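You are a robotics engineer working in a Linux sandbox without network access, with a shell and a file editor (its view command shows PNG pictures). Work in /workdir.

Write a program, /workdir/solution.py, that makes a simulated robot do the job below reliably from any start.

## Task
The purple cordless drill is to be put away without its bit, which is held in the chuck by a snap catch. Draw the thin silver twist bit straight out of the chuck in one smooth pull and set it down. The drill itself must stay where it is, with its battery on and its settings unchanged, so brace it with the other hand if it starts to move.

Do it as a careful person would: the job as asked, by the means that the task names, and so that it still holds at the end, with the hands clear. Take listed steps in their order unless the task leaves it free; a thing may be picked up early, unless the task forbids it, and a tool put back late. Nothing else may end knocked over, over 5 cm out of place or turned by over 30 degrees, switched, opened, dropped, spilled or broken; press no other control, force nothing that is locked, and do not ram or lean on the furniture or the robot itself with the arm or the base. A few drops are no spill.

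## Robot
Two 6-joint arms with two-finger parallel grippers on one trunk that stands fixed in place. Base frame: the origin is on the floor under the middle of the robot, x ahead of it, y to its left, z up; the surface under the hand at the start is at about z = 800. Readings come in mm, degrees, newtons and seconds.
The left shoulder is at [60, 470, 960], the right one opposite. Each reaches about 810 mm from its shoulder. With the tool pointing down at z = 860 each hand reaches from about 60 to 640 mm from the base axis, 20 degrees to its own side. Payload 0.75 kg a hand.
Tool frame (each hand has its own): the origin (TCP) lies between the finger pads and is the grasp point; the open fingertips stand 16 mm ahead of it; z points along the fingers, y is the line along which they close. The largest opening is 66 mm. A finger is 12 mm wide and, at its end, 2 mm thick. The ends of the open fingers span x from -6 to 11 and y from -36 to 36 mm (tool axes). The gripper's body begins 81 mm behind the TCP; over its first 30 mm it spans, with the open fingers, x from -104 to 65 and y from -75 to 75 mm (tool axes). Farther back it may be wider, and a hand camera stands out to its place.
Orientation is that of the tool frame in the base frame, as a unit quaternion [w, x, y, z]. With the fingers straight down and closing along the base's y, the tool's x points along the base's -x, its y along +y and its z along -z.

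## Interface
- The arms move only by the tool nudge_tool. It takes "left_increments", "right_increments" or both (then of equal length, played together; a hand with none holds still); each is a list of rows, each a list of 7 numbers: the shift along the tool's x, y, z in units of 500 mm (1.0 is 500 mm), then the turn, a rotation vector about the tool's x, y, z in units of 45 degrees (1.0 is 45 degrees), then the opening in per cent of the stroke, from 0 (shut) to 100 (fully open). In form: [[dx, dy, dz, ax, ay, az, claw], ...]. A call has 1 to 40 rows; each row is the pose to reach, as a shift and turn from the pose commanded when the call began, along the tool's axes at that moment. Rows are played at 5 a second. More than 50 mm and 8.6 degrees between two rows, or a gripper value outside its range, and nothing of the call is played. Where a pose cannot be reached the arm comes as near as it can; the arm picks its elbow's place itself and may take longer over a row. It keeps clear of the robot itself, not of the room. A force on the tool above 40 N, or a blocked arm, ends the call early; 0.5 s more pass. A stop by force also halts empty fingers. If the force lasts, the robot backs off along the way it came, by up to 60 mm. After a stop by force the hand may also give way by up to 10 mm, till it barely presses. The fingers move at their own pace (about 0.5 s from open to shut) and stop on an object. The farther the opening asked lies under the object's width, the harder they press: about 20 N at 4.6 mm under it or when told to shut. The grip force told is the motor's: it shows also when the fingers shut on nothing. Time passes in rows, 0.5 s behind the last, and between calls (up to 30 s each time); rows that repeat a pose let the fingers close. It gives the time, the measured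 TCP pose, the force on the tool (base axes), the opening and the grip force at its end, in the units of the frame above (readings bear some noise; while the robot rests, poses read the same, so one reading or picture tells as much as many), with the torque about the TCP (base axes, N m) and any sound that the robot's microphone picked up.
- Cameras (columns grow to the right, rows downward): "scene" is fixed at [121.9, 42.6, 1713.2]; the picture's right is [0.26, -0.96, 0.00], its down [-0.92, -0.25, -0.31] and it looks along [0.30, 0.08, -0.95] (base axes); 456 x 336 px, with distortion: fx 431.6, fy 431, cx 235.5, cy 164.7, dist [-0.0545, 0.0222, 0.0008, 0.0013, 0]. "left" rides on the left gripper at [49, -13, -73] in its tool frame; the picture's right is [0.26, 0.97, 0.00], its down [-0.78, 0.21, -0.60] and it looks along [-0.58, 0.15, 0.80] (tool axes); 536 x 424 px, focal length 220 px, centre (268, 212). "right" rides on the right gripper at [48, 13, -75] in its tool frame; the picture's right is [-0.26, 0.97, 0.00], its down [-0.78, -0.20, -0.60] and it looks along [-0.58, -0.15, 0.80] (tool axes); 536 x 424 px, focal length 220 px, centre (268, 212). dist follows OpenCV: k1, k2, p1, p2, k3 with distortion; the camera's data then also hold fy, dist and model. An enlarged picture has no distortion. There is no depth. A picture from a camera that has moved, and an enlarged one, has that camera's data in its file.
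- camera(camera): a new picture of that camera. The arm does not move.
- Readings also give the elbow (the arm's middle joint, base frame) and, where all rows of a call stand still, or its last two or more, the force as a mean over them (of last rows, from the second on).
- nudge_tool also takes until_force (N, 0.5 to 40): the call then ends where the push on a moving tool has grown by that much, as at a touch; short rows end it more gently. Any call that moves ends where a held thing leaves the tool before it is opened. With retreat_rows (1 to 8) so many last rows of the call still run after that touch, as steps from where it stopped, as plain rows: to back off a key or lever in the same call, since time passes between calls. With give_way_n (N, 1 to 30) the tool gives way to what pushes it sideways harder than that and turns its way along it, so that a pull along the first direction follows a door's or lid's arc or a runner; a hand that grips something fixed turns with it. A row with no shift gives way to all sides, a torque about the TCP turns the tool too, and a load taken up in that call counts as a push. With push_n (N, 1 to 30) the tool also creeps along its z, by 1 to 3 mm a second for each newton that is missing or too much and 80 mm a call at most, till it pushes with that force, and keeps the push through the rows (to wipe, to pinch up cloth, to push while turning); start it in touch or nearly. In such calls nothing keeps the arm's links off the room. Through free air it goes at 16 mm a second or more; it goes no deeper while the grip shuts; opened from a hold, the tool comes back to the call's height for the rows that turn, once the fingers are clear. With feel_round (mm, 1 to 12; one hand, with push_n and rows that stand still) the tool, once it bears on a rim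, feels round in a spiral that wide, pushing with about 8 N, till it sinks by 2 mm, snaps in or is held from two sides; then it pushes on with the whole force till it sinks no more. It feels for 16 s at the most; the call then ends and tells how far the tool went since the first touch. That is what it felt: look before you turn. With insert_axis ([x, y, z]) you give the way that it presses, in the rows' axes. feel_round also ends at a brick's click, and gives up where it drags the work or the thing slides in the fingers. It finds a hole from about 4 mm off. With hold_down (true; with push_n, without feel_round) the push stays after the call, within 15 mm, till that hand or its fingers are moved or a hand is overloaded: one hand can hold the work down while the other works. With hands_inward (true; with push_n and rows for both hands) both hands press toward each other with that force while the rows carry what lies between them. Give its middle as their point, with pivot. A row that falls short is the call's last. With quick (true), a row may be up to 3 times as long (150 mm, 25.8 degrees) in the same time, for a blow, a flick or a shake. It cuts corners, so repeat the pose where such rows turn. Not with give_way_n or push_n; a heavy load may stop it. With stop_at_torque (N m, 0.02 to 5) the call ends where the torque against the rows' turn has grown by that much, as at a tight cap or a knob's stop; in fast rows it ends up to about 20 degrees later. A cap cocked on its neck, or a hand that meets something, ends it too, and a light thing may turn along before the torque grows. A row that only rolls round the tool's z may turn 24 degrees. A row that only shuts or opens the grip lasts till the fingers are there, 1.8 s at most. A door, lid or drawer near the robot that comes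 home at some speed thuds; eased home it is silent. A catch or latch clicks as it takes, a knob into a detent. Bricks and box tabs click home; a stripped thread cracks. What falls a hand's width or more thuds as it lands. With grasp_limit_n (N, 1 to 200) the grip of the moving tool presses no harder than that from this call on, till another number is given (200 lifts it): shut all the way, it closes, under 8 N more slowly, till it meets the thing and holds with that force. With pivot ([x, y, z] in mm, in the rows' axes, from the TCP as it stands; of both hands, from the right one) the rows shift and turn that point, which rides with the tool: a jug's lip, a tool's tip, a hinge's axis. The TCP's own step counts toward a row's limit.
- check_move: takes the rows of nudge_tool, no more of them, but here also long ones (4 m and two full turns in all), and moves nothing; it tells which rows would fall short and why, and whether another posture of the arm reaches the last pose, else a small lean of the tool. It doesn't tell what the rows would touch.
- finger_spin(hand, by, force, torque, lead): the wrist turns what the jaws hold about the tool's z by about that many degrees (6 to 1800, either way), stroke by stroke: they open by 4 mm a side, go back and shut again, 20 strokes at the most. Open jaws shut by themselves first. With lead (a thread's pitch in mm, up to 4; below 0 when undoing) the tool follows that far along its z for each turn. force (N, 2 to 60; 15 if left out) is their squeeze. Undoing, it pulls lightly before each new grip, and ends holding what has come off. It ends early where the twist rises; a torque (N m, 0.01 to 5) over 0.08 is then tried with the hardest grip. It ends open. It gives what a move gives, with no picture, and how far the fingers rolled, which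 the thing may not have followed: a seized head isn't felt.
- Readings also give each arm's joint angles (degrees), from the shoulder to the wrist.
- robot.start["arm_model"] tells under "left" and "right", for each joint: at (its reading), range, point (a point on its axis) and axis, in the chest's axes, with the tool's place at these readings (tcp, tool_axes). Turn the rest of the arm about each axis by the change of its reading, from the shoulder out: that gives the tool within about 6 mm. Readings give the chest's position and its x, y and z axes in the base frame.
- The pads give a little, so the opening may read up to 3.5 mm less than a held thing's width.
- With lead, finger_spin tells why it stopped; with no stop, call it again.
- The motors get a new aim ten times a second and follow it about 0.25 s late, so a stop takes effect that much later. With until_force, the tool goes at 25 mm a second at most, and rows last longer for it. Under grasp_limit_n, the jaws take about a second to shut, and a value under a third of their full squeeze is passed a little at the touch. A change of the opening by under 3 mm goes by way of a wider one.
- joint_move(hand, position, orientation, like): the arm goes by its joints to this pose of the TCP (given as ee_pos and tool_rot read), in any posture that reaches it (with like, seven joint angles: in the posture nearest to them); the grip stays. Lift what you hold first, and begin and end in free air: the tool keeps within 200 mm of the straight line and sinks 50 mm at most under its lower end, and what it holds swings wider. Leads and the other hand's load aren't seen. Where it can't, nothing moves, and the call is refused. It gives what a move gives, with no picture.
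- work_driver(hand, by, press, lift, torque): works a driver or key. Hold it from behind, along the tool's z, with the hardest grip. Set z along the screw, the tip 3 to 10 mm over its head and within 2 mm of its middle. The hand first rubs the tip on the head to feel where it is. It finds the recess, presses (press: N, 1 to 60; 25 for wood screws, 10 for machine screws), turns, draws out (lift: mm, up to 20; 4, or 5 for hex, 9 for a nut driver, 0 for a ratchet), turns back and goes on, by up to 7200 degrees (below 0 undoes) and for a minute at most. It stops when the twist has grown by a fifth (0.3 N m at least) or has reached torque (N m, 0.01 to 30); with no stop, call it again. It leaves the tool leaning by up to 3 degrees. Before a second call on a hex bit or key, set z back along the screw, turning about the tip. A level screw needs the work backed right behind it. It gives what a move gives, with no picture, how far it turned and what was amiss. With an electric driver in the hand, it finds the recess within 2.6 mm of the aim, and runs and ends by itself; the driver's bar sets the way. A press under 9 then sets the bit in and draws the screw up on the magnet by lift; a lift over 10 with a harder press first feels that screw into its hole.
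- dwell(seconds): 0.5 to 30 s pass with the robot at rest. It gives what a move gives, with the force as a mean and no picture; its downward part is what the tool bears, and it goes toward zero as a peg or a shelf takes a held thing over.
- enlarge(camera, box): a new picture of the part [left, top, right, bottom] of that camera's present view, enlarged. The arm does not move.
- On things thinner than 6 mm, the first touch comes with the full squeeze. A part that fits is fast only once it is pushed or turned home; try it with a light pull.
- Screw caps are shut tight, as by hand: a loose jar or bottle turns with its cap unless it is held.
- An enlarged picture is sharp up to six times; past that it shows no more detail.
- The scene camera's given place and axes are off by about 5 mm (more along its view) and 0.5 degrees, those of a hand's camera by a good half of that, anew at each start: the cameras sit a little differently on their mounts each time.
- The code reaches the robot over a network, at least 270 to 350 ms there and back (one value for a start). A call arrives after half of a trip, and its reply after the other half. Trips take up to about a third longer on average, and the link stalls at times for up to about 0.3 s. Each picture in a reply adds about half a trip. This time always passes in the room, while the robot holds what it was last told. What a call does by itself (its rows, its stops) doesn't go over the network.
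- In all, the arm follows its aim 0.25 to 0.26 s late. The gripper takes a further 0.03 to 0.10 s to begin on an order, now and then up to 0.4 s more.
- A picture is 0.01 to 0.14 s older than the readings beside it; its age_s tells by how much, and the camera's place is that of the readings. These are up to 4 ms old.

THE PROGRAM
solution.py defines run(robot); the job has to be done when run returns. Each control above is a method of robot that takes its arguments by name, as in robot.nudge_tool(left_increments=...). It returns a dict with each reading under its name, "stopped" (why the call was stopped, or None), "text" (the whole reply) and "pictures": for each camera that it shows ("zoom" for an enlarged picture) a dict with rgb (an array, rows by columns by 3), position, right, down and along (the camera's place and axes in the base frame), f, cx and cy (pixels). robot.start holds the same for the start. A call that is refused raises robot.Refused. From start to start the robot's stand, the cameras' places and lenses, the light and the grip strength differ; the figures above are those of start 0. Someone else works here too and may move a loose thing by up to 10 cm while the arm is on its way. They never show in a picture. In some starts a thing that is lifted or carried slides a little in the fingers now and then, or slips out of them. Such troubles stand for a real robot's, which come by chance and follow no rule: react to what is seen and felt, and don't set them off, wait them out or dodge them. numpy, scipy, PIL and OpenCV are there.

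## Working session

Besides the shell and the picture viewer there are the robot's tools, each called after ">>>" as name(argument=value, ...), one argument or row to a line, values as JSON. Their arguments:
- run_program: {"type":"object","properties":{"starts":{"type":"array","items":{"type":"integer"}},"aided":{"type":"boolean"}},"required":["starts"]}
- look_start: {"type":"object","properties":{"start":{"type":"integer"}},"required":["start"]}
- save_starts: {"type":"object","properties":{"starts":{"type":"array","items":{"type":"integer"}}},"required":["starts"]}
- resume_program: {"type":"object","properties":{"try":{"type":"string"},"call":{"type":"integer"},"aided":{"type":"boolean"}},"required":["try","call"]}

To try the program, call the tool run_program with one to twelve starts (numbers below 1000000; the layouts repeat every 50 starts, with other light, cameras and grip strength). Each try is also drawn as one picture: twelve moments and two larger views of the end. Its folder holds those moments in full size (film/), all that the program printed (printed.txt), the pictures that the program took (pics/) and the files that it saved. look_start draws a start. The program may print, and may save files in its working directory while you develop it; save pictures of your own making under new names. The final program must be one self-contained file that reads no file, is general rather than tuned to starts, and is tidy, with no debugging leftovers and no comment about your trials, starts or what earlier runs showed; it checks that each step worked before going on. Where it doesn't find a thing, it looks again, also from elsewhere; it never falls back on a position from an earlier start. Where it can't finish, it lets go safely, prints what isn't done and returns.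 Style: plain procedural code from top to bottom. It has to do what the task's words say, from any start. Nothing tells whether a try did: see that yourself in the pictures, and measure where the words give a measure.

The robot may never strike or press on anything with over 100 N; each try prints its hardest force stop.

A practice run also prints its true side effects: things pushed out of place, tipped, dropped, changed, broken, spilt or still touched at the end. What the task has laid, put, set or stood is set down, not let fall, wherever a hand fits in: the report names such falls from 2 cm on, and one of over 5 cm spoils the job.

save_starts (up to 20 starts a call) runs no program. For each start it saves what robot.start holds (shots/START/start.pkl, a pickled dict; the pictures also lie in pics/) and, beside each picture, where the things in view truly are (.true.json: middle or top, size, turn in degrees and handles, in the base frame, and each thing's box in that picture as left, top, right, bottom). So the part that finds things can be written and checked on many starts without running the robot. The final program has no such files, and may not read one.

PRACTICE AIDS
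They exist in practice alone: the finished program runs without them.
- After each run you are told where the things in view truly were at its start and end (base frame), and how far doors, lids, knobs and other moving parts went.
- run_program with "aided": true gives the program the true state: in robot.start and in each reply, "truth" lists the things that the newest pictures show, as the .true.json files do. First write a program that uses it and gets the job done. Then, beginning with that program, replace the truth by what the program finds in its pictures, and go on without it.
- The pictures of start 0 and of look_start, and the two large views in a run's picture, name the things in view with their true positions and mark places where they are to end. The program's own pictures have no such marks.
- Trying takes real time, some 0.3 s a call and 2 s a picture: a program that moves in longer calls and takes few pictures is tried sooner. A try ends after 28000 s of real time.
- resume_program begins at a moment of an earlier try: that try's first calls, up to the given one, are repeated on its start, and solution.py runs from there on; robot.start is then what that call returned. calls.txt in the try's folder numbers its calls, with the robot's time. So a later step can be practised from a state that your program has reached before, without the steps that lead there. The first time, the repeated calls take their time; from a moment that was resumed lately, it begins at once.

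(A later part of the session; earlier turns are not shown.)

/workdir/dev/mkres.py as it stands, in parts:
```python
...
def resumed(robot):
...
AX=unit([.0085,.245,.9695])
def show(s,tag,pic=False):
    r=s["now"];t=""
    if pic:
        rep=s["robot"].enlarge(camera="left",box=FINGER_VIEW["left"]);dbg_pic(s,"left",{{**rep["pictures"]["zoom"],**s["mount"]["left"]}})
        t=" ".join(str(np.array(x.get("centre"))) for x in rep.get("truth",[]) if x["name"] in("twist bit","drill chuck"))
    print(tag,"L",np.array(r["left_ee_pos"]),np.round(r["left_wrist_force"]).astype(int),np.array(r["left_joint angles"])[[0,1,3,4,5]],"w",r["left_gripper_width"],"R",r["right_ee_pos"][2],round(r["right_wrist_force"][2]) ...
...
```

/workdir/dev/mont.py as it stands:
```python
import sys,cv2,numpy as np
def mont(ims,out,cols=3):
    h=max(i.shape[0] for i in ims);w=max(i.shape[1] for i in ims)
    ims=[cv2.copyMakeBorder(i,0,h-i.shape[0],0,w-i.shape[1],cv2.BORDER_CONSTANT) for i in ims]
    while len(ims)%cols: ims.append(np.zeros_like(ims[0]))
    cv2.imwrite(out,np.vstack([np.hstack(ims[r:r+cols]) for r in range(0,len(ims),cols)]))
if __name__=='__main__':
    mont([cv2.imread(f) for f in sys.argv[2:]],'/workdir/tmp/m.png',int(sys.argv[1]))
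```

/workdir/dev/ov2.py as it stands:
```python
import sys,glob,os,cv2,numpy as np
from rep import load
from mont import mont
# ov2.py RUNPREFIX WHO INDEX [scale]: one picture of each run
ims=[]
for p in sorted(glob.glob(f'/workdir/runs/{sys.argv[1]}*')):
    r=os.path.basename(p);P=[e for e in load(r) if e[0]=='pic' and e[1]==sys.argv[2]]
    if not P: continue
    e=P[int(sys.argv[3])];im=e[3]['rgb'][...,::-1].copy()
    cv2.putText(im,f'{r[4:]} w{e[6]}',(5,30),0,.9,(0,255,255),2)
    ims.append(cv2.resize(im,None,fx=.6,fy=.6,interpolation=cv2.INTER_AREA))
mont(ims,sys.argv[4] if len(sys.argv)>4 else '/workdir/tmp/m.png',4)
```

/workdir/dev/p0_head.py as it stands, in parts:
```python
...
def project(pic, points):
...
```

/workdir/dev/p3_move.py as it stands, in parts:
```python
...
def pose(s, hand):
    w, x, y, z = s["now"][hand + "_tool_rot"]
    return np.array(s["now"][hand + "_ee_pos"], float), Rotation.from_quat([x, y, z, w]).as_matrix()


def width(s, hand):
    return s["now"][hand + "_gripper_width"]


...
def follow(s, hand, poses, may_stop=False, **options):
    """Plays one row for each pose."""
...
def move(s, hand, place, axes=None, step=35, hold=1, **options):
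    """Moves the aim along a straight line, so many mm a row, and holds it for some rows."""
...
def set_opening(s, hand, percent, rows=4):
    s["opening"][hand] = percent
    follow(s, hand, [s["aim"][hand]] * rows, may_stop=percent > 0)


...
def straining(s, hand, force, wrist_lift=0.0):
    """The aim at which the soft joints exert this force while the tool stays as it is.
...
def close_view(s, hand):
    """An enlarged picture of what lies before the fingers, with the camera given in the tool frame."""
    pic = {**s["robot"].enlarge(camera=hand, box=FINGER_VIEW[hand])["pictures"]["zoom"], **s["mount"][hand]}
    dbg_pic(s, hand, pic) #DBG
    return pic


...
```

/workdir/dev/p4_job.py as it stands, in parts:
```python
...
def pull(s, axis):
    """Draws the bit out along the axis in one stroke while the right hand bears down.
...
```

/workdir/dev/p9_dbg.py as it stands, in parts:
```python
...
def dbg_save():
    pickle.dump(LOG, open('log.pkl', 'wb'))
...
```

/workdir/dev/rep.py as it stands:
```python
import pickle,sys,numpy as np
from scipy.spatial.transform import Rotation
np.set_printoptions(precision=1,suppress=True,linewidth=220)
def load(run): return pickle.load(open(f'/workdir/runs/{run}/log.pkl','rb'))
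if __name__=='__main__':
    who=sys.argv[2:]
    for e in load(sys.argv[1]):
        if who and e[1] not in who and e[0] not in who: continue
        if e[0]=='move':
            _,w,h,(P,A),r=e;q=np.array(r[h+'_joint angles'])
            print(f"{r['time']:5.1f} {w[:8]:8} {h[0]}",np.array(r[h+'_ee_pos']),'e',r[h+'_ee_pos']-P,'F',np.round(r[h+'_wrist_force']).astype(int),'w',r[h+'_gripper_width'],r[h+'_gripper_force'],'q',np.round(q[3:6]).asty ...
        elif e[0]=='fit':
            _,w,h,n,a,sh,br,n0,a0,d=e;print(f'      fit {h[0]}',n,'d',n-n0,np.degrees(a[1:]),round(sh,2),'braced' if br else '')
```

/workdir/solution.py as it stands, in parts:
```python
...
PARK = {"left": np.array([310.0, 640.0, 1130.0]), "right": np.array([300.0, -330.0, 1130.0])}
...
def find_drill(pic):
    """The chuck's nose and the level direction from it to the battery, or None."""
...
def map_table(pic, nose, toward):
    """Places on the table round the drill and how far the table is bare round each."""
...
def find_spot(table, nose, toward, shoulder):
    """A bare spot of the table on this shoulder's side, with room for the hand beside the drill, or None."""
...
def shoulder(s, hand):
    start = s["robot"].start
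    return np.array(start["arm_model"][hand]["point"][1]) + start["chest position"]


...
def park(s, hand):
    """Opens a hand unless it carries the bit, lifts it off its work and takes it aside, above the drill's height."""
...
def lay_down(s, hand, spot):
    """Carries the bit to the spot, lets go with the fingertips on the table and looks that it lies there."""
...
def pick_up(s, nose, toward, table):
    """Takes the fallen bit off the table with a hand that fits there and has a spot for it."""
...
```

```bash
cd /workdir/dev; cat mkres.py; echo ------; cat x3.py; echo -----; cat x1.py; tail -32 ../runs/050_start28/calls.txt | cut -c1-100; python3 rep.py 050_start28 pull pinch
```

```text
"""usage: mkres.py RUN WHO EXPFILE : state as after the last logged move before the first move by WHO"""
import sys,pickle,numpy as np
from rep import load
run,who,exp=sys.argv[1:4]
L=load(run);aim={};mount={};opening={'left':0,'right':0};seen=None
for e in L:
    if e[0]=='move':
        if e[1]==who: break
        aim[e[2]]=e[3]
    if e[0]=='pic': mount[e[2]]={k:e[3][k].tolist() for k in('position','right','down','along')}
    if e[0]=='seen': seen=[v.tolist() for v in e[3]]
st=pickle.load(open(f'/workdir/shots/{int(run.split("start")[1])%50}/start.pkl','rb'))
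src=''.join(open(f).read() for f in('p0_head.py','p1_find.py','p2_fit.py','p3_move.py','p4_job.py','p9_dbg.py'))
src+=f'''
def resumed(robot):
    now=dict(robot.start) if "left_ee_pos" in robot.start else robot.dwell(seconds=.5)
    robot.start["arm_model"]={st["arm_model"]!r}
    robot.start["chest position"]={list(st["chest position"])!r}
    s={{"robot":robot,"bit":"in the chuck","now":now,"opening":{opening!r}}}
    s["aim"]={{h:(np.array(p),np.array(a)) for h,(p,a) in { {h:(p.tolist(),a.tolist()) for h,(p,a) in aim.items()}!r}.items()}}
    s["mount"]={{h:{{k:np.array(v) for k,v in m.items()}} for h,m in {mount!r}.items()}}
    s["seen"]=[np.array(v) for v in {seen!r}]
    return s
AX=unit([.0085,.245,.9695])
def show(s,tag,pic=False):
    r=s["now"];t=""
    if pic:
        rep=s["robot"].enlarge(camera="left",box=FINGER_VIEW["left"]);dbg_pic(s,"left",{{**rep["pictures"]["zoom"],**s["mount"]["left"]}})
        t=" ".join(str(np.array(x.get("centre"))) for x in rep.get("truth",[]) if x["name"] in("twist bit","drill chuck"))
    print(tag,"L",np.array(r["left_ee_pos"]),np.round(r["left_wrist_force"]).astype(int),np.array(r["left_joint angles"])[[0,1,3,4,5]],"w",r["left_gripper_width"],"R",r["right_ee_pos"][2],round(r["right_wrist_force"][2]),"POP" if "pop" in r["text"] else "",(r["stopped"] or "")[:16],t)
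'''+open(exp).read()
open('/workdir/solution.py','w').write(src)
------
def run(robot):
    s=resumed(robot)
    p,A=s["aim"]["left"]
    out=[]
    for k in range(16):
        g=width(s,"left");out.append(g)
        if LO<=g<=HI: break
        p=p+A[:,2]*(.6 if g>HI else -.6)
        set_opening(s,"left",30,rows=2)
        move(s,"left",p-3*A[:,2],A,hold=1)
        move(s,"left",p,A,step=1.5,hold=2)
        set_opening(s,"left",0)
    print(out)
    pull(s,AX)
    show(s,'pulled')
    dbg_save()
LO,HI=1.6,2.4
-----
def run(robot):
    s=resumed(robot)
    show(s,'0',1)
    follow(s, "right", [straining(s, "right", -AX * force) for force in (0, 4, 8, 10, 10)])
    aims=[straining(s,"left",AX*f,l) for f,l in((0,0),(10,0),(17,0),(24,0),(24,2),(24,4),(24,6),(24,8),(24,10))]
    for a in aims:
        follow(s,"left",[a],may_stop=True);show(s,'%.0f'%a[0][2],1)
        if s["now"]["stopped"] or "pop" in s["now"]["text"]:break
    dbg_save()
36 55.1 s nudge_tool
37 57.0 s nudge_tool
38 57.3 s camera
39 59.9 s nudge_tool
40 62.1 s nudge_tool
41 62.4 s enlarge
42 64.4 s nudge_tool
43 66.3 s nudge_tool
44 69.4 s nudge_tool
45 69.8 s enlarge
46 71.9 s nudge_tool
47 73.9 s joint_move
48 75.8 s joint_move
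49 77.6 s joint_move
50 79.2 s nudge_tool
51 83.3 s nudge_tool
52 88.7 s nudge_tool
53 91.2 s nudge_tool
54 92.7 s nudge_tool
55 94.4 s nudge_tool
56 95.9 s nudge_tool
57 96.2 s enlarge
58 96.8 s camera
59 99.2 s nudge_tool
60 101.3 s nudge_tool
61 103.3 s joint_move
62 105.2 s nudge_tool
63 107.1 s nudge_tool
64 108.7 s nudge_tool
65 110.5 s joint_move
66 112.5 s joint_move
67 113.0 s camera
 59.9 pinch    l [ 427.   166.2 1011.7] e [-1.5  1.9 -3.9] F [-7  8  4] w 66.2 0.0 q [136   0 -71] 
 62.1 pinch    l [ 450.7  145.1 1009. ] e [-2.   1.6 -4.9] F [-9  6  5] w 32.7 0.0 q [129   0 -68] 
 66.3 pull     r [488.1 114.7 964.3] e [-3.2  5.7 31.6] F [ 2  5 17] w 43.8 23.7 q [ 71  -1 -36] 
 69.4 pull     l [ 456.   167.1 1098.6] e [  2.3  -2.6 -22.6] F [  0  -1 -11] w 0.2 23.0 q [128  -1 -68] 
 71.9 pull     r [488.2 114.5 964.5] e [ -0.9   0.5 -11.8] F [-4 -3  3] w 43.8 22.8 q [ 71  -1 -36] 
```

```bash
cd /workdir/dev; cat > x6.py <<'E'
def run(robot):
    s=resumed(robot)
    axis=AX
    w0=width(s,"left")
    follow(s, "right", [straining(s, "right", -axis * force) for force in (0, 4, 8, 10, 10)])
    before,A = pose(s, "left")
    way=axis-BIAS*A[:,2]
    stroke = [straining(s, "left", way * force, lift) for force, lift in ((11, 0), (20, 0), (27, 0), (31, 2), (31, 4), (31, 6))]
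    place, axes = stroke[-1]
    stroke += [(place + axis * farther, axes) for farther in (8, 18, 30, 42, 42)]
    follow(s, "left", stroke, may_stop=True)
    print('w',w0,width(s,"left"),'pop' in s["now"]["text"],s["now"]["stopped"],'d tool',A.T@(pose(s,"left")[0]-before))
    close_view(s,"left")
    dbg_save()
BIAS=0.15
E
python3 mkres.py 050_start28 pull x6.py; grep -n "nudge\|enlarge" ../runs/050_start31/calls.txt | sed -n 30,50p | tr '\n' ' '
```

```text
42:42 65.2 s nudge_tool 43:43 65.6 s enlarge 44:44 67.7 s nudge_tool 45:45 69.5 s nudge_tool 46:46 72.6 s nudge_tool 47:47 73.0 s enlarge 48:48 75.0 s nudge_tool 52:52 82.3 s nudge_tool 53:53 86.4 s nudge_tool 54:54 92.6 s nudge_tool 55:55 94.6 s nudge_tool 56:56 96.5 s nudge_tool 57:57 98.2 s nudge_tool 58:58 100.2 s nudge_tool 59:59 100.5 s enlarge 61:61 103.7 s nudge_tool 62:62 105.9 s nudge_tool 64:64 109.8 s nudge_tool 65:65 111.7 s nudge_tool 66:66 113.4 s nudge_tool 
```

>>> resume_program(
  try="050_start28",
  call=42,
)

```text
start 28: the program ran to its end; ended at 68 s after 3 calls; force stops 0; side effects: chuck is still touched; drill bit is still touched; picture: runs/051_start28/film.png
truly, at the start (base frame, mm): drill chuck middle [465.0, 140.0, 963.0], turned to -0.0 degrees (shut 0.0, open 360.0); twist bit middle [466.0, 150.0, 1001.0], turned -92.0 degrees; drill clutch ring middle [465.0, 133.0, 933.0], turned to 300.0 degrees (shut 0.0, open 300.0); drill trigger middle [466.0, 171.0, 897.0], slid to -0.0 (shut 0.0, open 8.0); drill battery middle [470.0, 289.0, 859.0], turned -92.0 degrees; cordless drill middle [465.0, 173.0, 862.0], turned -92.0 degrees; drill gear switch middle [464.0, 87.0, 898.0], slid to 0.0 (shut 0.0, open 10.0); guitar tone knob middle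 [620.0, -83.0, 853.0], turned to 150.0 degrees (shut 0.0, open 300.0); guitar volume knob middle [648.0, -99.0, 853.0], turned to 0.0 degrees (shut 0.0, open 300.0)
truly, at the end (base frame, mm): drill chuck middle [466.0, 141.0, 963.0], turned to 1.3 degrees (shut 0.0, open 360.0); twist bit middle [470.0, 173.0, 1086.0], turned -112.0 degrees; drill clutch ring middle [466.0, 133.0, 933.0], turned to 300.0 degrees (shut 0.0, open 300.0); drill trigger middle [467.0, 171.0, 897.0], slid to -0.0 (shut 0.0, open 8.0); drill gear switch middle [465.0, 87.0, 898.0], slid to 0.0 (shut 0.0, open 10.0); cordless drill middle [466.0, 173.0, 862.0], turned -91.0 degrees; drill battery middle [470.0, 290.0, 859.0], turned -91.0 degrees; guitar tone knob middle [620.0, -83.0, 853.0], turned to 150.0 degrees (shut 0.0, open 300.0); guitar volume knob middle [648.0, -99.0, 853.0], turned to 0.0 degrees (shut 0.0, open 300.0); hex key middle [731.0, 229.0, 806.0], turned -90.0 degrees; pickup selector switch middle [678.0, -113.0, 858.0], turned to -28.0 degrees (shut -28.0, open 28.0); parts tray middle [772.0, 274.0, 820.0], turned -93.0 degrees; electric guitar middle [1016.0, -198.0, 829.0], turned -30.0 degrees
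truly, parts that move: drill chuck turns from 0 (shut) to 360 (open) degrees: -0 at the start, -0 to 1.7 on the way, 1.3 at the end; drill clutch ring turns from 0 (shut) to 300 (open) degrees: 300 at the start, 300 to 300 on the way, 300 at the end; drill trigger slides from 0 (shut) to 8 (open) mm: -0 at the start, -0 to -0 on the way, -0 at the end; drill gear switch slides from 0 (shut) to 10 (open) mm: 0 at the start, 0 to 0 on the way, 0 at the end; guitar tone knob turns from 0 (shut) to 300 (open) degrees: 150 at the start, 150 to 150 on the way, 150 at the end; guitar volume knob turns from 0 (shut) to 300 (open) degrees: 0 at the start, 0 to 0 on the way, 0 at the end; pickup selector switch turns from -28 (shut) to 28 (open) degrees: -28 at the start, -28 to -28 on the way, -28 at the end
w 3.1 0.7 True None d tool [-91.9   2.2   5.2]
```

```bash
cd /workdir/dev; cat > x7.py <<'E'
def run(robot):
    s=resumed(robot)
    axis=AX
    show(s,'0')
    follow(s, "right", [straining(s, "right", -axis * force) for force in (0, 4, 8, 10, 10)])
    show(s,'braced')
    before,A = pose(s, "left")
    way=axis-BIAS*A[:,2]
    stroke = [straining(s, "left", way * force, lift) for force, lift in ((11, 0), (20, 0), (27, 0), (31, 0),(31,1),(31, 2), (31,3),(31, 4), (31,5),(31, 6))]
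    place, axes = stroke[-1]
    stroke += [(place + axis * farther, axes) for farther in (4,8,13,18)]
    for a in stroke:
        follow(s, "left", [a], may_stop=True)
        P,B=pose(s,"left")
        print('w',width(s,"left"),'pop' in s["now"]["text"],s["now"]["stopped"],'d',A.T@(P-before),'F',A.T@s["now"]["left_wrist_force"],'rot',Rotation.from_matrix(A.T@B).as_rotvec(degrees=True))
        if 'pop' in s["now"]["text"] or s["now"]["stopped"]: break
    close_view(s,"left")
    dbg_save()
BIAS=0.0
E
python3 mkres.py 050_start28 pull x7.py
```

```text
(no output)
```

>>> resume_program(
  try="050_start28",
  call=42,
)

```text
start 28: the program ran to its end; ended at 71 s after 7 calls; force stops 0; side effects: chuck is still touched; picture: runs/052_start28/film.png
truly, at the start (base frame, mm): drill chuck middle [465.0, 140.0, 963.0], turned to -0.0 degrees (shut 0.0, open 360.0); twist bit middle [466.0, 150.0, 1001.0], turned -92.0 degrees; drill clutch ring middle [465.0, 133.0, 933.0], turned to 300.0 degrees (shut 0.0, open 300.0); drill trigger middle [466.0, 171.0, 897.0], slid to -0.0 (shut 0.0, open 8.0); drill battery middle [470.0, 289.0, 859.0], turned -92.0 degrees; cordless drill middle [465.0, 173.0, 862.0], turned -92.0 degrees; drill gear switch middle [464.0, 87.0, 898.0], slid to 0.0 (shut 0.0, open 10.0); guitar tone knob middle [620.0, -83.0, 853.0], turned to 150.0 degrees (shut 0.0, open 300.0); guitar volume knob middle [648.0, -99.0, 853.0], turned to 0.0 degrees (shut 0.0, open 300.0)
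truly, at the end (base frame, mm): drill chuck middle [466.0, 140.0, 963.0], turned to 1.4 degrees (shut 0.0, open 360.0); drill clutch ring middle [466.0, 133.0, 933.0], turned to 300.0 degrees (shut 0.0, open 300.0); drill trigger middle [467.0, 171.0, 897.0], slid to -0.0 (shut 0.0, open 8.0); drill gear switch middle [465.0, 87.0, 898.0], slid to 0.0 (shut 0.0, open 10.0); cordless drill middle [466.0, 173.0, 862.0], turned -92.0 degrees; drill battery middle [470.0, 289.0, 859.0], turned -92.0 degrees; twist bit middle [410.0, 213.0, 802.0], turned -97.0 degrees; guitar tone knob middle [620.0, -83.0, 853.0], turned to 150.0 degrees (shut 0.0, open 300.0); guitar volume knob middle [648.0, -99.0, 853.0], turned to 0.0 degrees (shut 0.0, open 300.0); hex key middle [731.0, 229.0, 806.0], turned -90.0 degrees; parts tray middle [772.0, 274.0, 820.0], turned -93.0 degrees; electric guitar middle [1016.0, -198.0, 829.0], turned -30.0 degrees
truly, parts that move: drill chuck turns from 0 (shut) to 360 (open) degrees: -0 at the start, -0 to 1.7 on the way, 1.4 at the end; drill clutch ring turns from 0 (shut) to 300 (open) degrees: 300 at the start, 300 to 300 on the way, 300 at the end; drill trigger slides from 0 (shut) to 8 (open) mm: -0 at the start, -0 to -0 on the way, -0 at the end; drill gear switch slides from 0 (shut) to 10 (open) mm: 0 at the start, 0 to 0 on the way, 0 at the end; guitar tone knob turns from 0 (shut) to 300 (open) degrees: 150 at the start, 150 to 150 on the way, 150 at the end; guitar volume knob turns from 0 (shut) to 300 (open) degrees: 0 at the start, 0 to 0 on the way, 0 at the end
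0 L [ 451.9  146.2 1008.5] [-6  6  4] [ 39.6  18.5 129.2   0.  -68.2] w 3.1 R 965.6 4   
braced L [ 452.   146.1 1008.4] [-6  6  3] [ 39.6  18.5 129.2   0.  -68.1] w 3.1 R 965.4 17   
w 3.1 False None d [-0.2 -0.1  0.1] F [ 3.2 -2.8 -0.9] rot [0.1 0.  0.1]
w 3.1 False None d [-0.3 -0.1  0.1] F [13.4 -3.1 -7.8] rot [ 0.2 -0.1  0.2]
w 1.3 False None d [-3.2 -0.5  1.7] F [21.8 -2.5 -3.3] rot [ 0.2 -0.6  0.3]
w 1.3 False None d [-3.3 -0.5  1.9] F [25.5 -2.  -3. ] rot [ 0.4 -0.6  0.3]
w 1.8 True None d [-31.7   4.6   5.7] F [ 8.7  0.7 -1.7] rot [-0.3 -5.3  0.1]
```

```bash
cd /workdir/runs/052_start28; ls . film pics; cat calls.txt | tail -12; cd /workdir/dev; python3 - <<'E'
from rep import load
L=load('052_start28')
for e in L:
    if e[0]=='move': print(e[4]['time'], e[4]['left_gripper_width'], e[4]['stopped'])
print([e for e in L if e[0]=='move'][-1][4]['text'])
E
python3 ov2.py 052 run 0 || true
```

```text
.:
calls.txt
film
film.png
log.pkl
pics
printed.txt
solution.py

film:
00_61s.png
01_61s.png
02_61s.png
03_67s.png
04_67s.png
05_67s.png
06_67s.png
07_67s.png
08_67s.png
09_71s.png
10_71s.png
11_71s.png

pics:
063_zoom.json
063_zoom.png
38 57.3 s camera
39 59.9 s nudge_tool
40 62.1 s nudge_tool
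41 62.4 s enlarge
42 62.7 s nudge_tool
43 64.6 s nudge_tool
44 65.8 s nudge_tool
45 66.8 s nudge_tool
46 67.9 s nudge_tool
47 68.9 s nudge_tool
48 70.1 s nudge_tool
49 70.5 s enlarge
64.6 3.1 None
65.8 3.1 None
66.8 3.1 None
67.9 1.3 None
68.9 1.3 None
70.1 1.8 None
time: 70.1
left_ee_pos: [458.9, 154.2, 1039.1]
left_tool_rot: [0.723, 0.14, 0.588, -0.335]
left_wrist_force: [-0.7, -0.7, -8.8]
left_ft_torque: [0.27, 0.25, -0.08]
left_gripper_width: 1.8
left_gripper_force: 0.0
left_joint angles: [38.5, 16.7, 0.0, 128.1, 0.2, -70.3, 11.2]
left_elbow: [173.7, 381.0, 1231.7]
right_ee_pos: [488.7, 114.1, 965.0]
right_tool_rot: [0.656, -0.312, 0.603, 0.328]
right_wrist_force: [-0.4, 3.4, 16.0]
right_ft_torque: [-0.11, 0.14, -0.03]
right_gripper_width: 43.7
right_gripper_force: 22.6
right_joint angles: [53.7, 50.4, 0.0, 70.9, -0.3, -35.7, -0.6]
right_elbow: [221.2, -252.2, 1105.3]
left joints allow a turn about the tool's z of: [180.0, -160.0]
chest position: [-0.2, -0.1, 960.0]
chest axes: [[1.0, 0.0, 0.0003], [0.0, 1.0, 0.0], [-0.0003, 0.0, 1.0]]
heard: pop
```

View /workdir/runs/052_start28/film.png

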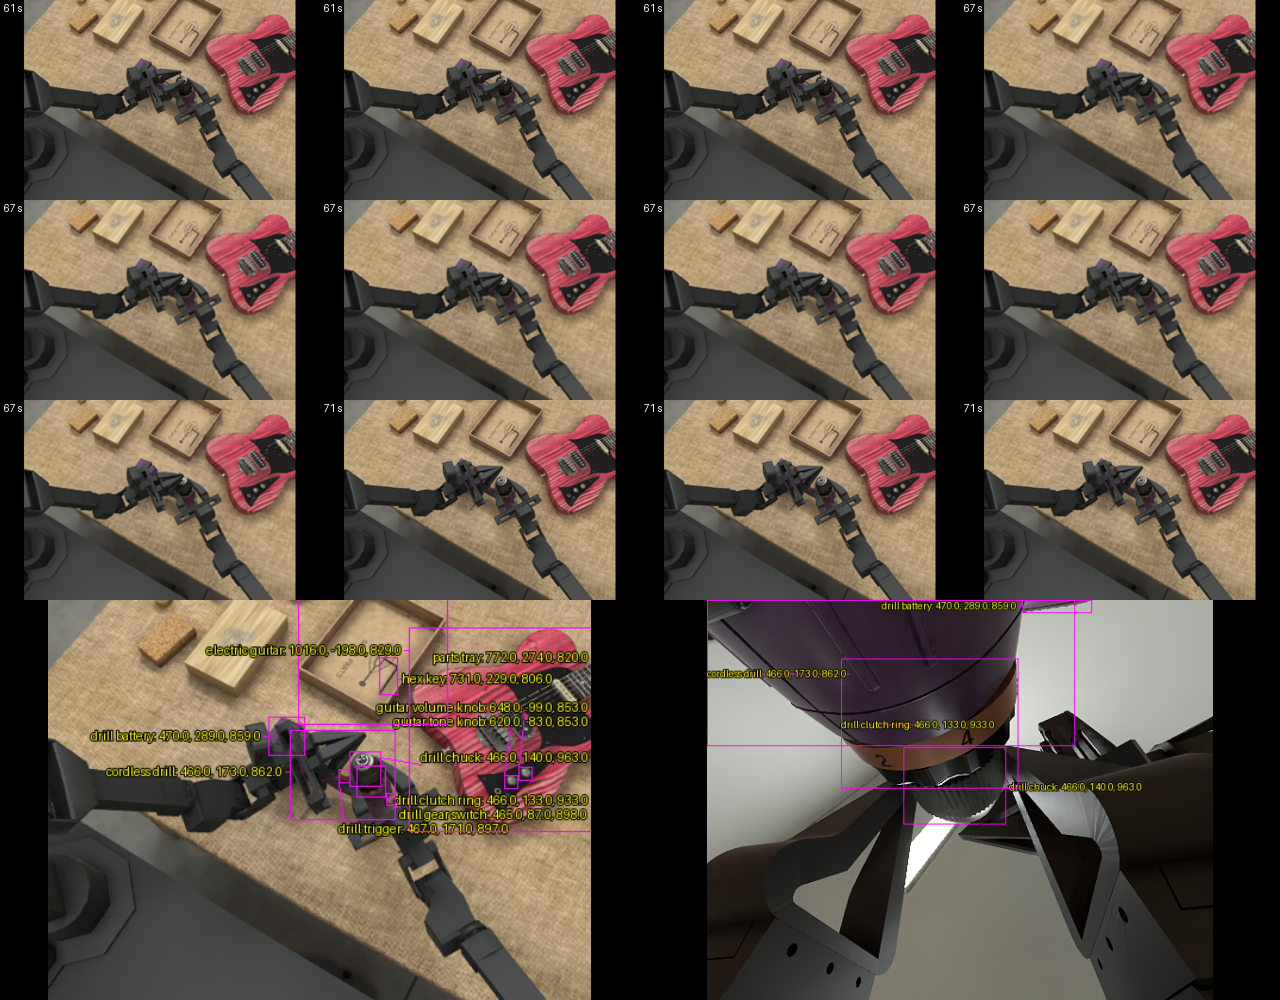

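```bash
cd /workdir/dev; python3 - <<'E'
from rep import load
for e in load('037_start9'):
    if e[0]=='move' and e[1] in('pull',): print(e[2],e[4]['time'], e[4]['left_gripper_width'],e[4]['left_gripper_force'], e[4]['stopped'])
E
cat > x8.py <<'E'
def run(robot):
    s=resumed(robot)
    p,A=s["aim"]["left"]
    P0=pose(s,"left")[0]
    out=[]
    for k in range(9):
        out.append((round(float((pose(s,"left")[0]-P0)@A[:,2]),1),width(s,"left")))
        if k==8: break
        p=p+A[:,2]*1.0
        set_opening(s,"left",30,rows=2)
        move(s,"left",p-3*A[:,2],A,hold=1)
        move(s,"left",p,A,step=1.5,hold=2)
        set_opening(s,"left",0)
    print(out)
    pull(s,AX)
    show(s,'pulled')
    dbg_save()
E
python3 mkres.py 050_start28 pull x8.py
```

```text
right 61.8 1.7 32.9 None
left 64.7 0.0 25.8 stopped in row 11 (left hand): the held thing left the tool; the commanded pose is now the measured one
right 67.1 0.0 25.4 None
```

>>> resume_program(
  try="050_start28",
  call=42,
)

```text
start 28: the program crashed; ended at 120 s after 36 calls; force stops 1, the hardest at 40 N; side effects: chuck is still touched; drill bit is still touched; picture: runs/053_start28/film.png
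truly, at the start (base frame, mm): drill chuck middle [465.0, 140.0, 963.0], turned to -0.0 degrees (shut 0.0, open 360.0); twist bit middle [466.0, 150.0, 1001.0], turned -92.0 degrees; drill clutch ring middle [465.0, 133.0, 933.0], turned to 300.0 degrees (shut 0.0, open 300.0); drill trigger middle [466.0, 171.0, 897.0], slid to -0.0 (shut 0.0, open 8.0); drill battery middle [470.0, 289.0, 859.0], turned -92.0 degrees; cordless drill middle [465.0, 173.0, 862.0], turned -92.0 degrees; drill gear switch middle [464.0, 87.0, 898.0], slid to 0.0 (shut 0.0, open 10.0); guitar tone knob middle [620.0, -83.0, 853.0], turned to 150.0 degrees (shut 0.0, open 300.0); guitar volume knob middle [648.0, -99.0, 853.0], turned to 0.0 degrees (shut 0.0, open 300.0)
truly, at the end (base frame, mm): drill chuck middle [467.0, 141.0, 963.0], turned to 1.3 degrees (shut 0.0, open 360.0); twist bit middle [467.0, 150.0, 1001.0], turned -90.0 degrees; drill clutch ring middle [466.0, 133.0, 933.0], turned to 300.0 degrees (shut 0.0, open 300.0); drill trigger middle [467.0, 171.0, 897.0], slid to -0.0 (shut 0.0, open 8.0); drill gear switch middle [465.0, 87.0, 898.0], slid to 0.0 (shut 0.0, open 10.0); cordless drill middle [466.0, 173.0, 862.0], turned -91.0 degrees; drill battery middle [470.0, 290.0, 859.0], turned -91.0 degrees; guitar tone knob middle [620.0, -83.0, 853.0], turned to 150.0 degrees (shut 0.0, open 300.0); guitar volume knob middle [648.0, -99.0, 853.0], turned to 0.0 degrees (shut 0.0, open 300.0); hex key middle [731.0, 229.0, 806.0], turned -90.0 degrees; parts tray middle [772.0, 274.0, 820.0], turned -93.0 degrees; electric guitar middle [1016.0, -198.0, 829.0], turned -30.0 degrees
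truly, parts that move: drill chuck turns from 0 (shut) to 360 (open) degrees: -0 at the start, -0 to 1.7 on the way, 1.3 at the end; drill clutch ring turns from 0 (shut) to 300 (open) degrees: 300 at the start, 300 to 300 on the way, 300 at the end; drill trigger slides from 0 (shut) to 8 (open) mm: -0 at the start, -0 to -0 on the way, -0 at the end; drill gear switch slides from 0 (shut) to 10 (open) mm: 0 at the start, 0 to 0 on the way, 0 at the end; guitar tone knob turns from 0 (shut) to 300 (open) degrees: 150 at the start, 150 to 150 on the way, 150 at the end; guitar volume knob turns from 0 (shut) to 300 (open) degrees: 0 at the start, 0 to 0 on the way, 0 at the end
[(0.0, 3.1), (1.8, 1.2), (3.0, 1.1), (3.6, 0.8), (4.3, 0.8), (4.9, 0.6), (6.2, 0.0), (7.0, 0.0), (7.6, 0.1)]
STOP pull stopped in row 10 (left hand): the force on the tool passed its limit at 40 N (the reading
pull False 25 0.1
Traceback (most recent call last):
  File "solution.py", line 915, in run
    pull(s,AX)
    ~~~~^^^^^^
  File "solution.py", line 713, in pull
    raise Trouble(f"after the pull the bit is {s['bit']}")
<run_path>.Trouble: after the pull the bit is in the chuck
```

```bash
cd /workdir/dev; cat > x9.py <<'E'
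def run(robot):
    s=resumed(robot)
    axis=AX
    p,A=s["aim"]["left"]
    for k in range(4):
        if width(s,"left")<1.7: break
        p=p+A[:,2]*1.0
        set_opening(s,"left",30,rows=2)
        move(s,"left",p-3*A[:,2],A,hold=1)
        move(s,"left",p,A,step=1.5,hold=2)
        set_opening(s,"left",0)
    w0=width(s,"left")
    follow(s, "right", [straining(s, "right", -axis * force) for force in (0, 4, 8, 10, 10)])
    before,A = pose(s, "left")
    way=axis-BIAS*A[:,2]
    stroke = [straining(s, "left", way * force, lift) for force, lift in ((11, 0), (20, 0), (27, 0), (31, 2), (31, 4), (31, 6))]
    print([A.T@(q-before) for q,_ in stroke])
    place, axes = stroke[-1]
    stroke += [(place + axis * farther, axes) for farther in (8, 18, 30, 42, 42)]
    follow(s, "left", stroke, may_stop=True)
    print('w',w0,width(s,"left"),s["now"]["left_gripper_force"],'pop' in s["now"]["text"],s["now"]["stopped"],'d tool',A.T@(pose(s,"left")[0]-before))
    close_view(s,"left")
    dbg_save()
BIAS=0.0
E
python3 mkres.py 050_start28 pull x9.py; python3 rep.py 053_start28 2>/dev/null | tail -3
```

```text
(no output)
```

>>> resume_program(
  try="050_start28",
  call=42,
)

```text
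start 28: the program ran to its end; ended at 75 s after 7 calls; force stops 0; side effects: chuck is still touched; drill bit is still touched; picture: runs/054_start28/film.png
truly, at the start (base frame, mm): drill chuck middle [465.0, 140.0, 963.0], turned to -0.0 degrees (shut 0.0, open 360.0); twist bit middle [466.0, 150.0, 1001.0], turned -92.0 degrees; drill clutch ring middle [465.0, 133.0, 933.0], turned to 300.0 degrees (shut 0.0, open 300.0); drill trigger middle [466.0, 171.0, 897.0], slid to -0.0 (shut 0.0, open 8.0); drill battery middle [470.0, 289.0, 859.0], turned -92.0 degrees; cordless drill middle [465.0, 173.0, 862.0], turned -92.0 degrees; drill gear switch middle [464.0, 87.0, 898.0], slid to 0.0 (shut 0.0, open 10.0); guitar tone knob middle [620.0, -83.0, 853.0], turned to 150.0 degrees (shut 0.0, open 300.0); guitar volume knob middle [648.0, -99.0, 853.0], turned to 0.0 degrees (shut 0.0, open 300.0)
truly, at the end (base frame, mm): drill chuck middle [466.0, 140.0, 963.0], turned to 1.6 degrees (shut 0.0, open 360.0); twist bit middle [471.0, 173.0, 1092.0], turned -106.0 degrees; drill clutch ring middle [466.0, 133.0, 933.0], turned to 300.0 degrees (shut 0.0, open 300.0); drill trigger middle [467.0, 171.0, 897.0], slid to -0.0 (shut 0.0, open 8.0); drill gear switch middle [465.0, 87.0, 898.0], slid to 0.0 (shut 0.0, open 10.0); cordless drill middle [466.0, 173.0, 862.0], turned -92.0 degrees; drill battery middle [470.0, 289.0, 859.0], turned -92.0 degrees; guitar tone knob middle [620.0, -83.0, 853.0], turned to 150.0 degrees (shut 0.0, open 300.0); guitar volume knob middle [648.0, -99.0, 853.0], turned to 0.0 degrees (shut 0.0, open 300.0); hex key middle [731.0, 229.0, 806.0], turned -90.0 degrees; parts tray middle [772.0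, 274.0, 820.0], turned -93.0 degrees; electric guitar middle [1016.0, -198.0, 829.0], turned -30.0 degrees
truly, parts that move: drill chuck turns from 0 (shut) to 360 (open) degrees: -0 at the start, -0 to 1.7 on the way, 1.6 at the end; drill clutch ring turns from 0 (shut) to 300 (open) degrees: 300 at the start, 300 to 300 on the way, 300 at the end; drill trigger slides from 0 (shut) to 8 (open) mm: -0 at the start, -0 to -0 on the way, -0 at the end; drill gear switch slides from 0 (shut) to 10 (open) mm: 0 at the start, 0 to 0 on the way, 0 at the end; guitar tone knob turns from 0 (shut) to 300 (open) degrees: 150 at the start, 150 to 150 on the way, 150 at the end; guitar volume knob turns from 0 (shut) to 300 (open) degrees: 0 at the start, 0 to 0 on the way, 0 at the end
[array([-19. ,   0.9,   3.9]), array([-34.6,   1.7,   6.6]), array([-46.9,   2.3,   8.3]), array([-60.7,   1.2,   8.1]), array([-67.4,  -0.2,   6.8]), array([-74.1,  -1.6,   5.3])]
w 1.2 0.7 23.1 True None d tool [-93.1   2.2   5.3]
```

```bash
cd /workdir/dev; sed -i 's/^BIAS=.*/BIAS=0.25/' x9.py; python3 mkres.py 050_start28 pull x9.py
```

```text
(no output)
```

>>> resume_program(
  try="050_start28",
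  call=42,
)

```text
start 28: the program ran to its end; ended at 75 s after 7 calls; force stops 0; side effects: chuck is still touched; picture: runs/055_start28/film.png
truly, at the start (base frame, mm): drill chuck middle [465.0, 140.0, 963.0], turned to -0.0 degrees (shut 0.0, open 360.0); twist bit middle [466.0, 150.0, 1001.0], turned -92.0 degrees; drill clutch ring middle [465.0, 133.0, 933.0], turned to 300.0 degrees (shut 0.0, open 300.0); drill trigger middle [466.0, 171.0, 897.0], slid to -0.0 (shut 0.0, open 8.0); drill battery middle [470.0, 289.0, 859.0], turned -92.0 degrees; cordless drill middle [465.0, 173.0, 862.0], turned -92.0 degrees; drill gear switch middle [464.0, 87.0, 898.0], slid to 0.0 (shut 0.0, open 10.0); guitar tone knob middle [620.0, -83.0, 853.0], turned to 150.0 degrees (shut 0.0, open 300.0); guitar volume knob middle [648.0, -99.0, 853.0], turned to 0.0 degrees (shut 0.0, open 300.0)
truly, at the end (base frame, mm): drill chuck middle [466.0, 140.0, 963.0], turned to 1.8 degrees (shut 0.0, open 360.0); drill clutch ring middle [466.0, 133.0, 933.0], turned to 300.0 degrees (shut 0.0, open 300.0); drill trigger middle [467.0, 171.0, 897.0], slid to -0.0 (shut 0.0, open 8.0); drill gear switch middle [465.0, 87.0, 898.0], slid to 0.0 (shut 0.0, open 10.0); cordless drill middle [466.0, 173.0, 862.0], turned -92.0 degrees; drill battery middle [470.0, 289.0, 859.0], turned -92.0 degrees; twist bit middle [394.0, 228.0, 802.0], turned -150.0 degrees; guitar tone knob middle [620.0, -83.0, 853.0], turned to 150.0 degrees (shut 0.0, open 300.0); guitar volume knob middle [648.0, -99.0, 853.0], turned to 0.0 degrees (shut 0.0, open 300.0); hex key middle [731.0, 229.0, 806.0], turned -90.0 degrees; parts tray middle [772.0, 274.0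, 820.0], turned -93.0 degrees; electric guitar middle [1016.0, -198.0, 829.0], turned -30.0 degrees
truly, parts that move: drill chuck turns from 0 (shut) to 360 (open) degrees: -0 at the start, -0 to 1.9 on the way, 1.8 at the end; drill clutch ring turns from 0 (shut) to 300 (open) degrees: 300 at the start, 300 to 300 on the way, 300 at the end; drill trigger slides from 0 (shut) to 8 (open) mm: -0 at the start, -0 to -0 on the way, -0 at the end; drill gear switch slides from 0 (shut) to 10 (open) mm: 0 at the start, 0 to 0 on the way, 0 at the end; guitar tone knob turns from 0 (shut) to 300 (open) degrees: 150 at the start, 150 to 150 on the way, 150 at the end; guitar volume knob turns from 0 (shut) to 300 (open) degrees: 0 at the start, 0 to 0 on the way, 0 at the end
[array([-17.9,   1.2,   3.2]), array([-32.6,   2.1,   5.4]), array([-44.2,   2.8,   6.8]), array([-57.6,   1.8,   6.5]), array([-64.3,   0.4,   5.3]), array([-71. ,  -1. ,   3.8])]
STOP run stopped in row 11 (left hand): the held thing left the tool; the commanded pose is now the
w 1.2 0.0 18.2 True stopped in row 11 (left hand): the held thing left the tool; the commanded pose is now the measured one d tool [-76.4   1.4   3. ]
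```

```bash
cd /workdir/dev; cat x4.py; echo ----; cat x5.py; echo; tail -4 ../runs/055_start28/calls.txt; tail -3 ../runs/052_start28/calls.txt; head -12 ../runs/050_start28/calls.txt; ls ../runs/050_start28/pics | head; cat ../runs/050_start28/printed.txt
```

```text
def run(robot):
    s=resumed(robot);s["aim"]={h:pose(s,h) for h in PARK};s["bit"]="fallen";s["opening"]={"left":100,"right":100};out={}
    sc=picture(s,"scene");out["scene"]=sc
    nose,toward=find_drill(sc);out["drill"]=(nose,toward)
    c=np.r_[nose[:2]+[-60,70],TABLE]
    for R in (150,230,340):
        uv=project(sc,c+R*np.array([[1,0,0],[-1,0,0],[0,1,0],[0,-1,0]]))
        box=np.r_[np.maximum(uv.min(0),0),np.minimum(uv.max(0),[456,336])].round().astype(int).tolist()
        r=robot.enlarge(camera="scene",box=box);out[R]=r["pictures"]["zoom"];print(box,out[R]["rgb"].shape,out[R]["f"],[t["centre"] for t in r.get("truth",[]) if t["name"]=="twist bit"])
    for k,(pitch,o) in enumerate(((90,[-90,60]),(90,[0,180]))):
        swing_in_steps(s,"left",np.r_[nose[:2]+o,1070],pitch);out["h%d"%k]=picture(s,"left")
    pickle.dump(out,open("seek.pkl","wb"))
----
def run(robot):
    s=resumed(robot);s["aim"]={h:(PARK[h],pose(s,h)[1]) for h in PARK};s["bit"]="fallen";s["opening"]={"left":100,"right":100}
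    s["scene"]=picture(s,"scene");nose,toward=find_drill(s["scene"]);table=map_table(s["scene"],nose,toward)
    try:
        pick_up(s,nose,toward,table)
        lay_down(s, s["bit"], find_spot(table, nose, toward, shoulder(s, s["bit"])))
    except (Trouble,robot.Refused) as t: print("Setback",t)
    print(s["bit"]);dbg_save()

46 69.0 s nudge_tool
47 70.9 s nudge_tool
48 73.8 s nudge_tool
49 74.2 s enlarge
47 68.9 s nudge_tool
48 70.1 s nudge_tool
49 70.5 s enlarge
1 2.3 s joint_move
2 4.7 s joint_move
3 5.0 s camera
4 7.8 s joint_move
5 10.4 s joint_move
6 10.7 s enlarge
7 11.3 s camera
8 13.6 s nudge_tool
9 13.9 s camera
10 16.5 s nudge_tool
11 16.8 s enlarge
12 19.3 s nudge_tool
000_left.json
000_left.png
000_right.json
000_right.png
000_scene.json
000_scene.png
003_scene.json
003_scene.png
007_zoom.json
007_zoom.png
survey [472.6 146.  992. ] [352.6 398.  800. ]
pinch [ 1.  -0.3 -0.4] 1.4 23.0
pull True 93 0.2
touch 18.6 0.2
bit left 0.131 [-13.2   8.5   2. ]
Done: the bit lies on the table and the drill is where it was
```

```bash
cd /workdir/dev; cat ../runs/050_start28/pics/003_scene.json; cat tb.py | head -40; cat tb2.py | head -30
```

```text
{"position": [159.0, 26.8, 1703.1], "right": [0.4955, -0.8686, 0.0], "down": [-0.814, -0.4643, -0.3489], "along": [0.3031, 0.1729, -0.9371], "f": 431.6, "cx": 235.5, "cy": 164.7, "fy": 431.0, "dist": [-0.0545, 0.0222, 0.0008, 0.0013, 0], "model": "radial", "age_s": 0.071}import sys,glob,os,time,numpy as np
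from rep import load
sys.path.insert(0,'/workdir');import solution as S
for p in sorted(glob.glob('/workdir/runs/03[67]*')):
    r=os.path.basename(p);e=[e for e in load(r) if e[0]=='pic' and e[1]=='lay_down'][-1]
    P,A=e[4];pic=dict(e[3]);pic['position']=P+A@pic['position']
    for k in('right','down','along'):pic[k]=A@pic[k]
    t=time.time();f=S.find_bit(pic,P,60)
    print(r,round(float(S.DBG['bit']),3),None if f is None else (f[0]-P,np.degrees(np.arctan2(f[1][1],f[1][0])).round(),np.degrees(np.arctan2(A[1,0],A[0,0])).round()%180),round(time.time()-t,2))
import sys,glob,pickle,json,cv2,numpy as np,time
from mont import mont
exec(''.join(open(f).read() for f in('p0_head.py','p1_find.py')))
np.set_printoptions(precision=1,suppress=True)
ims=[]
for r,o,T in(('043_start6','042_start6',(312,219)),('044_start14','042_start14',(391,226)),('045_start16','042_start16',(393,184))):
    D=pickle.load(open(f'/workdir/runs/{r}/seek.pkl','rb'));nose,toward=D['drill']
    ref={**D['scene'],'rgb':cv2.imread(f'/workdir/runs/{o}/pics/003_scene.png')[...,::-1]}
    table=map_table(ref,nose,toward);T=np.r_[T,802.]
    for k in('scene',150,230,340,'h0','h1'):
        find_bit(D[k],T,25);a=DBG['bit'];t=time.time();f=find_bit(D[k],nose+100*toward,300,table)
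        print(r,k,'true %.3f'%a,'all %.3f'%DBG['bit'],f and f[0]-T,round(time.time()-t,1))
    ims+=[cv2.resize(D[k]['rgb'][...,::-1],(428,320)) for k in(230,'h0','h1')]
mont(ims,'/workdir/tmp/m.png',3)
```

```bash
cd /workdir/dev; cat > mkrec.py <<'E'
"""usage: mkrec.py ORIGINAL_RUN : recovery from a slip, with the map of the original run's first scene picture"""
import sys,json,base64,subprocess
run=sys.argv[1]
import glob
p=sorted(glob.glob(f'/workdir/runs/{run}/pics/*_scene.png'))[1]
meta=json.load(open(p[:-3]+'json'))
open('xrec.py','w').write(f'''
def run(robot):
    import base64
    s=resumed(robot);s["aim"]={{h:pose(s,h) for h in PARK}};s["bit"]="fallen"
    sc={{k:(np.array(v) if isinstance(v,list) else v) for k,v in {meta!r}.items()}}
    sc["rgb"]=cv2.imdecode(np.frombuffer(base64.b64decode({base64.b64encode(open(p,'rb').read())!r}),np.uint8),1)[...,::-1].copy()
    s["scene"]=sc;nose,toward=find_drill(sc);table=map_table(sc,nose,toward)
    for k in range(4):
        try:
            park(s,"left");park(s,"right")
            if s["bit"] in("set down","out of reach") or k==3: break
            if s["bit"]=="fallen": pick_up(s,nose,toward,table)
            lay_down(s, s["bit"], find_spot(table, nose, toward, shoulder(s, s["bit"])))
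        except (Trouble,robot.Refused) as t: print("Setback",t)
    print(s["bit"]);dbg_save()
''')
subprocess.run(['python3','mkres.py',run,'lay_down','xrec.py'])
E
python3 mkrec.py 050_start28; python3 -m py_compile ../solution.py
```

```text
(no output)
```

>>> resume_program(
  try="055_start28",
  call=49,
)

```text
start 28: the program ran to its end; ended at 91 s after 9 calls; force stops 0; side effects: none; picture: runs/056_start28/film.png
truly, at the start (base frame, mm): drill chuck middle [465.0, 140.0, 963.0], turned to -0.0 degrees (shut 0.0, open 360.0); twist bit middle [466.0, 150.0, 1001.0], turned -92.0 degrees; drill clutch ring middle [465.0, 133.0, 933.0], turned to 300.0 degrees (shut 0.0, open 300.0); drill trigger middle [466.0, 171.0, 897.0], slid to -0.0 (shut 0.0, open 8.0); drill battery middle [470.0, 289.0, 859.0], turned -92.0 degrees; cordless drill middle [465.0, 173.0, 862.0], turned -92.0 degrees; drill gear switch middle [464.0, 87.0, 898.0], slid to 0.0 (shut 0.0, open 10.0); guitar tone knob middle [620.0, -83.0, 853.0], turned to 150.0 degrees (shut 0.0, open 300.0); guitar volume knob middle [648.0, -99.0, 853.0], turned to 0.0 degrees (shut 0.0, open 300.0)
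truly, at the end (base frame, mm): drill chuck middle [466.0, 140.0, 963.0], turned to 1.8 degrees (shut 0.0, open 360.0); sanding block middle [580.0, 660.0, 815.0], turned -10.0 degrees
truly, parts that move: drill chuck turns from 0 (shut) to 360 (open) degrees: -0 at the start, -0 to 1.8 on the way, 1.8 at the end; drill clutch ring turns from 0 (shut) to 300 (open) degrees: 300 at the start, 300 to 300 on the way, 300 at the end; drill trigger slides from 0 (shut) to 8 (open) mm: -0 at the start, -0 to -0 on the way, -0 at the end; drill gear switch slides from 0 (shut) to 10 (open) mm: 0 at the start, 0 to 0 on the way, 0 at the end; guitar tone knob turns from 0 (shut) to 300 (open) degrees: 150 at the start, 150 to 150 on the way, 150 at the end; guitar volume knob turns from 0 (shut) to 300 (open) degrees: 0 at the start, 0 to 0 on the way, 0 at the end
seek 0.061 (array([535.8, 210.5, 802. ]), array([-0.8,  0.6,  0. ]))
Setback no hand fits where the bit fell, at [536. 210. 802.]
out of reach
```

```bash
cd /workdir/runs/056_start28; ls pics; cd /workdir/dev; cat > vz.py <<'E'
import sys,json,cv2,numpy as np
exec(''.join(open('/workdir/dev/'+f).read() for f in('p0_head.py','p1_find.py')))
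def loadpic(p):
    m={k:(np.array(v) if isinstance(v,list) else v) for k,v in json.load(open(p[:-3]+'json')).items()}
    m['rgb']=cv2.imread(p)[...,::-1].copy();return m
if __name__=='__main__':
    pic=loadpic(sys.argv[1]);im=cv2.resize(pic['rgb'][...,::-1],None,fx=2,fy=2,interpolation=cv2.INTER_CUBIC)
    for a in sys.argv[2:]:
        u=project(pic,np.array([*map(float,a.split(',')),802.]))*2
        cv2.circle(im,tuple(u.astype(int).tolist()),70,(0,255,0),1)
    cv2.imwrite('/workdir/tmp/m.png',im)
E
python3 vz.py $(ls ../runs/056_start28/pics/*zoom.png | tail -1) 394,228 536,210
```

```text
065_zoom.json
065_zoom.png
076_zoom.json
076_zoom.png
```

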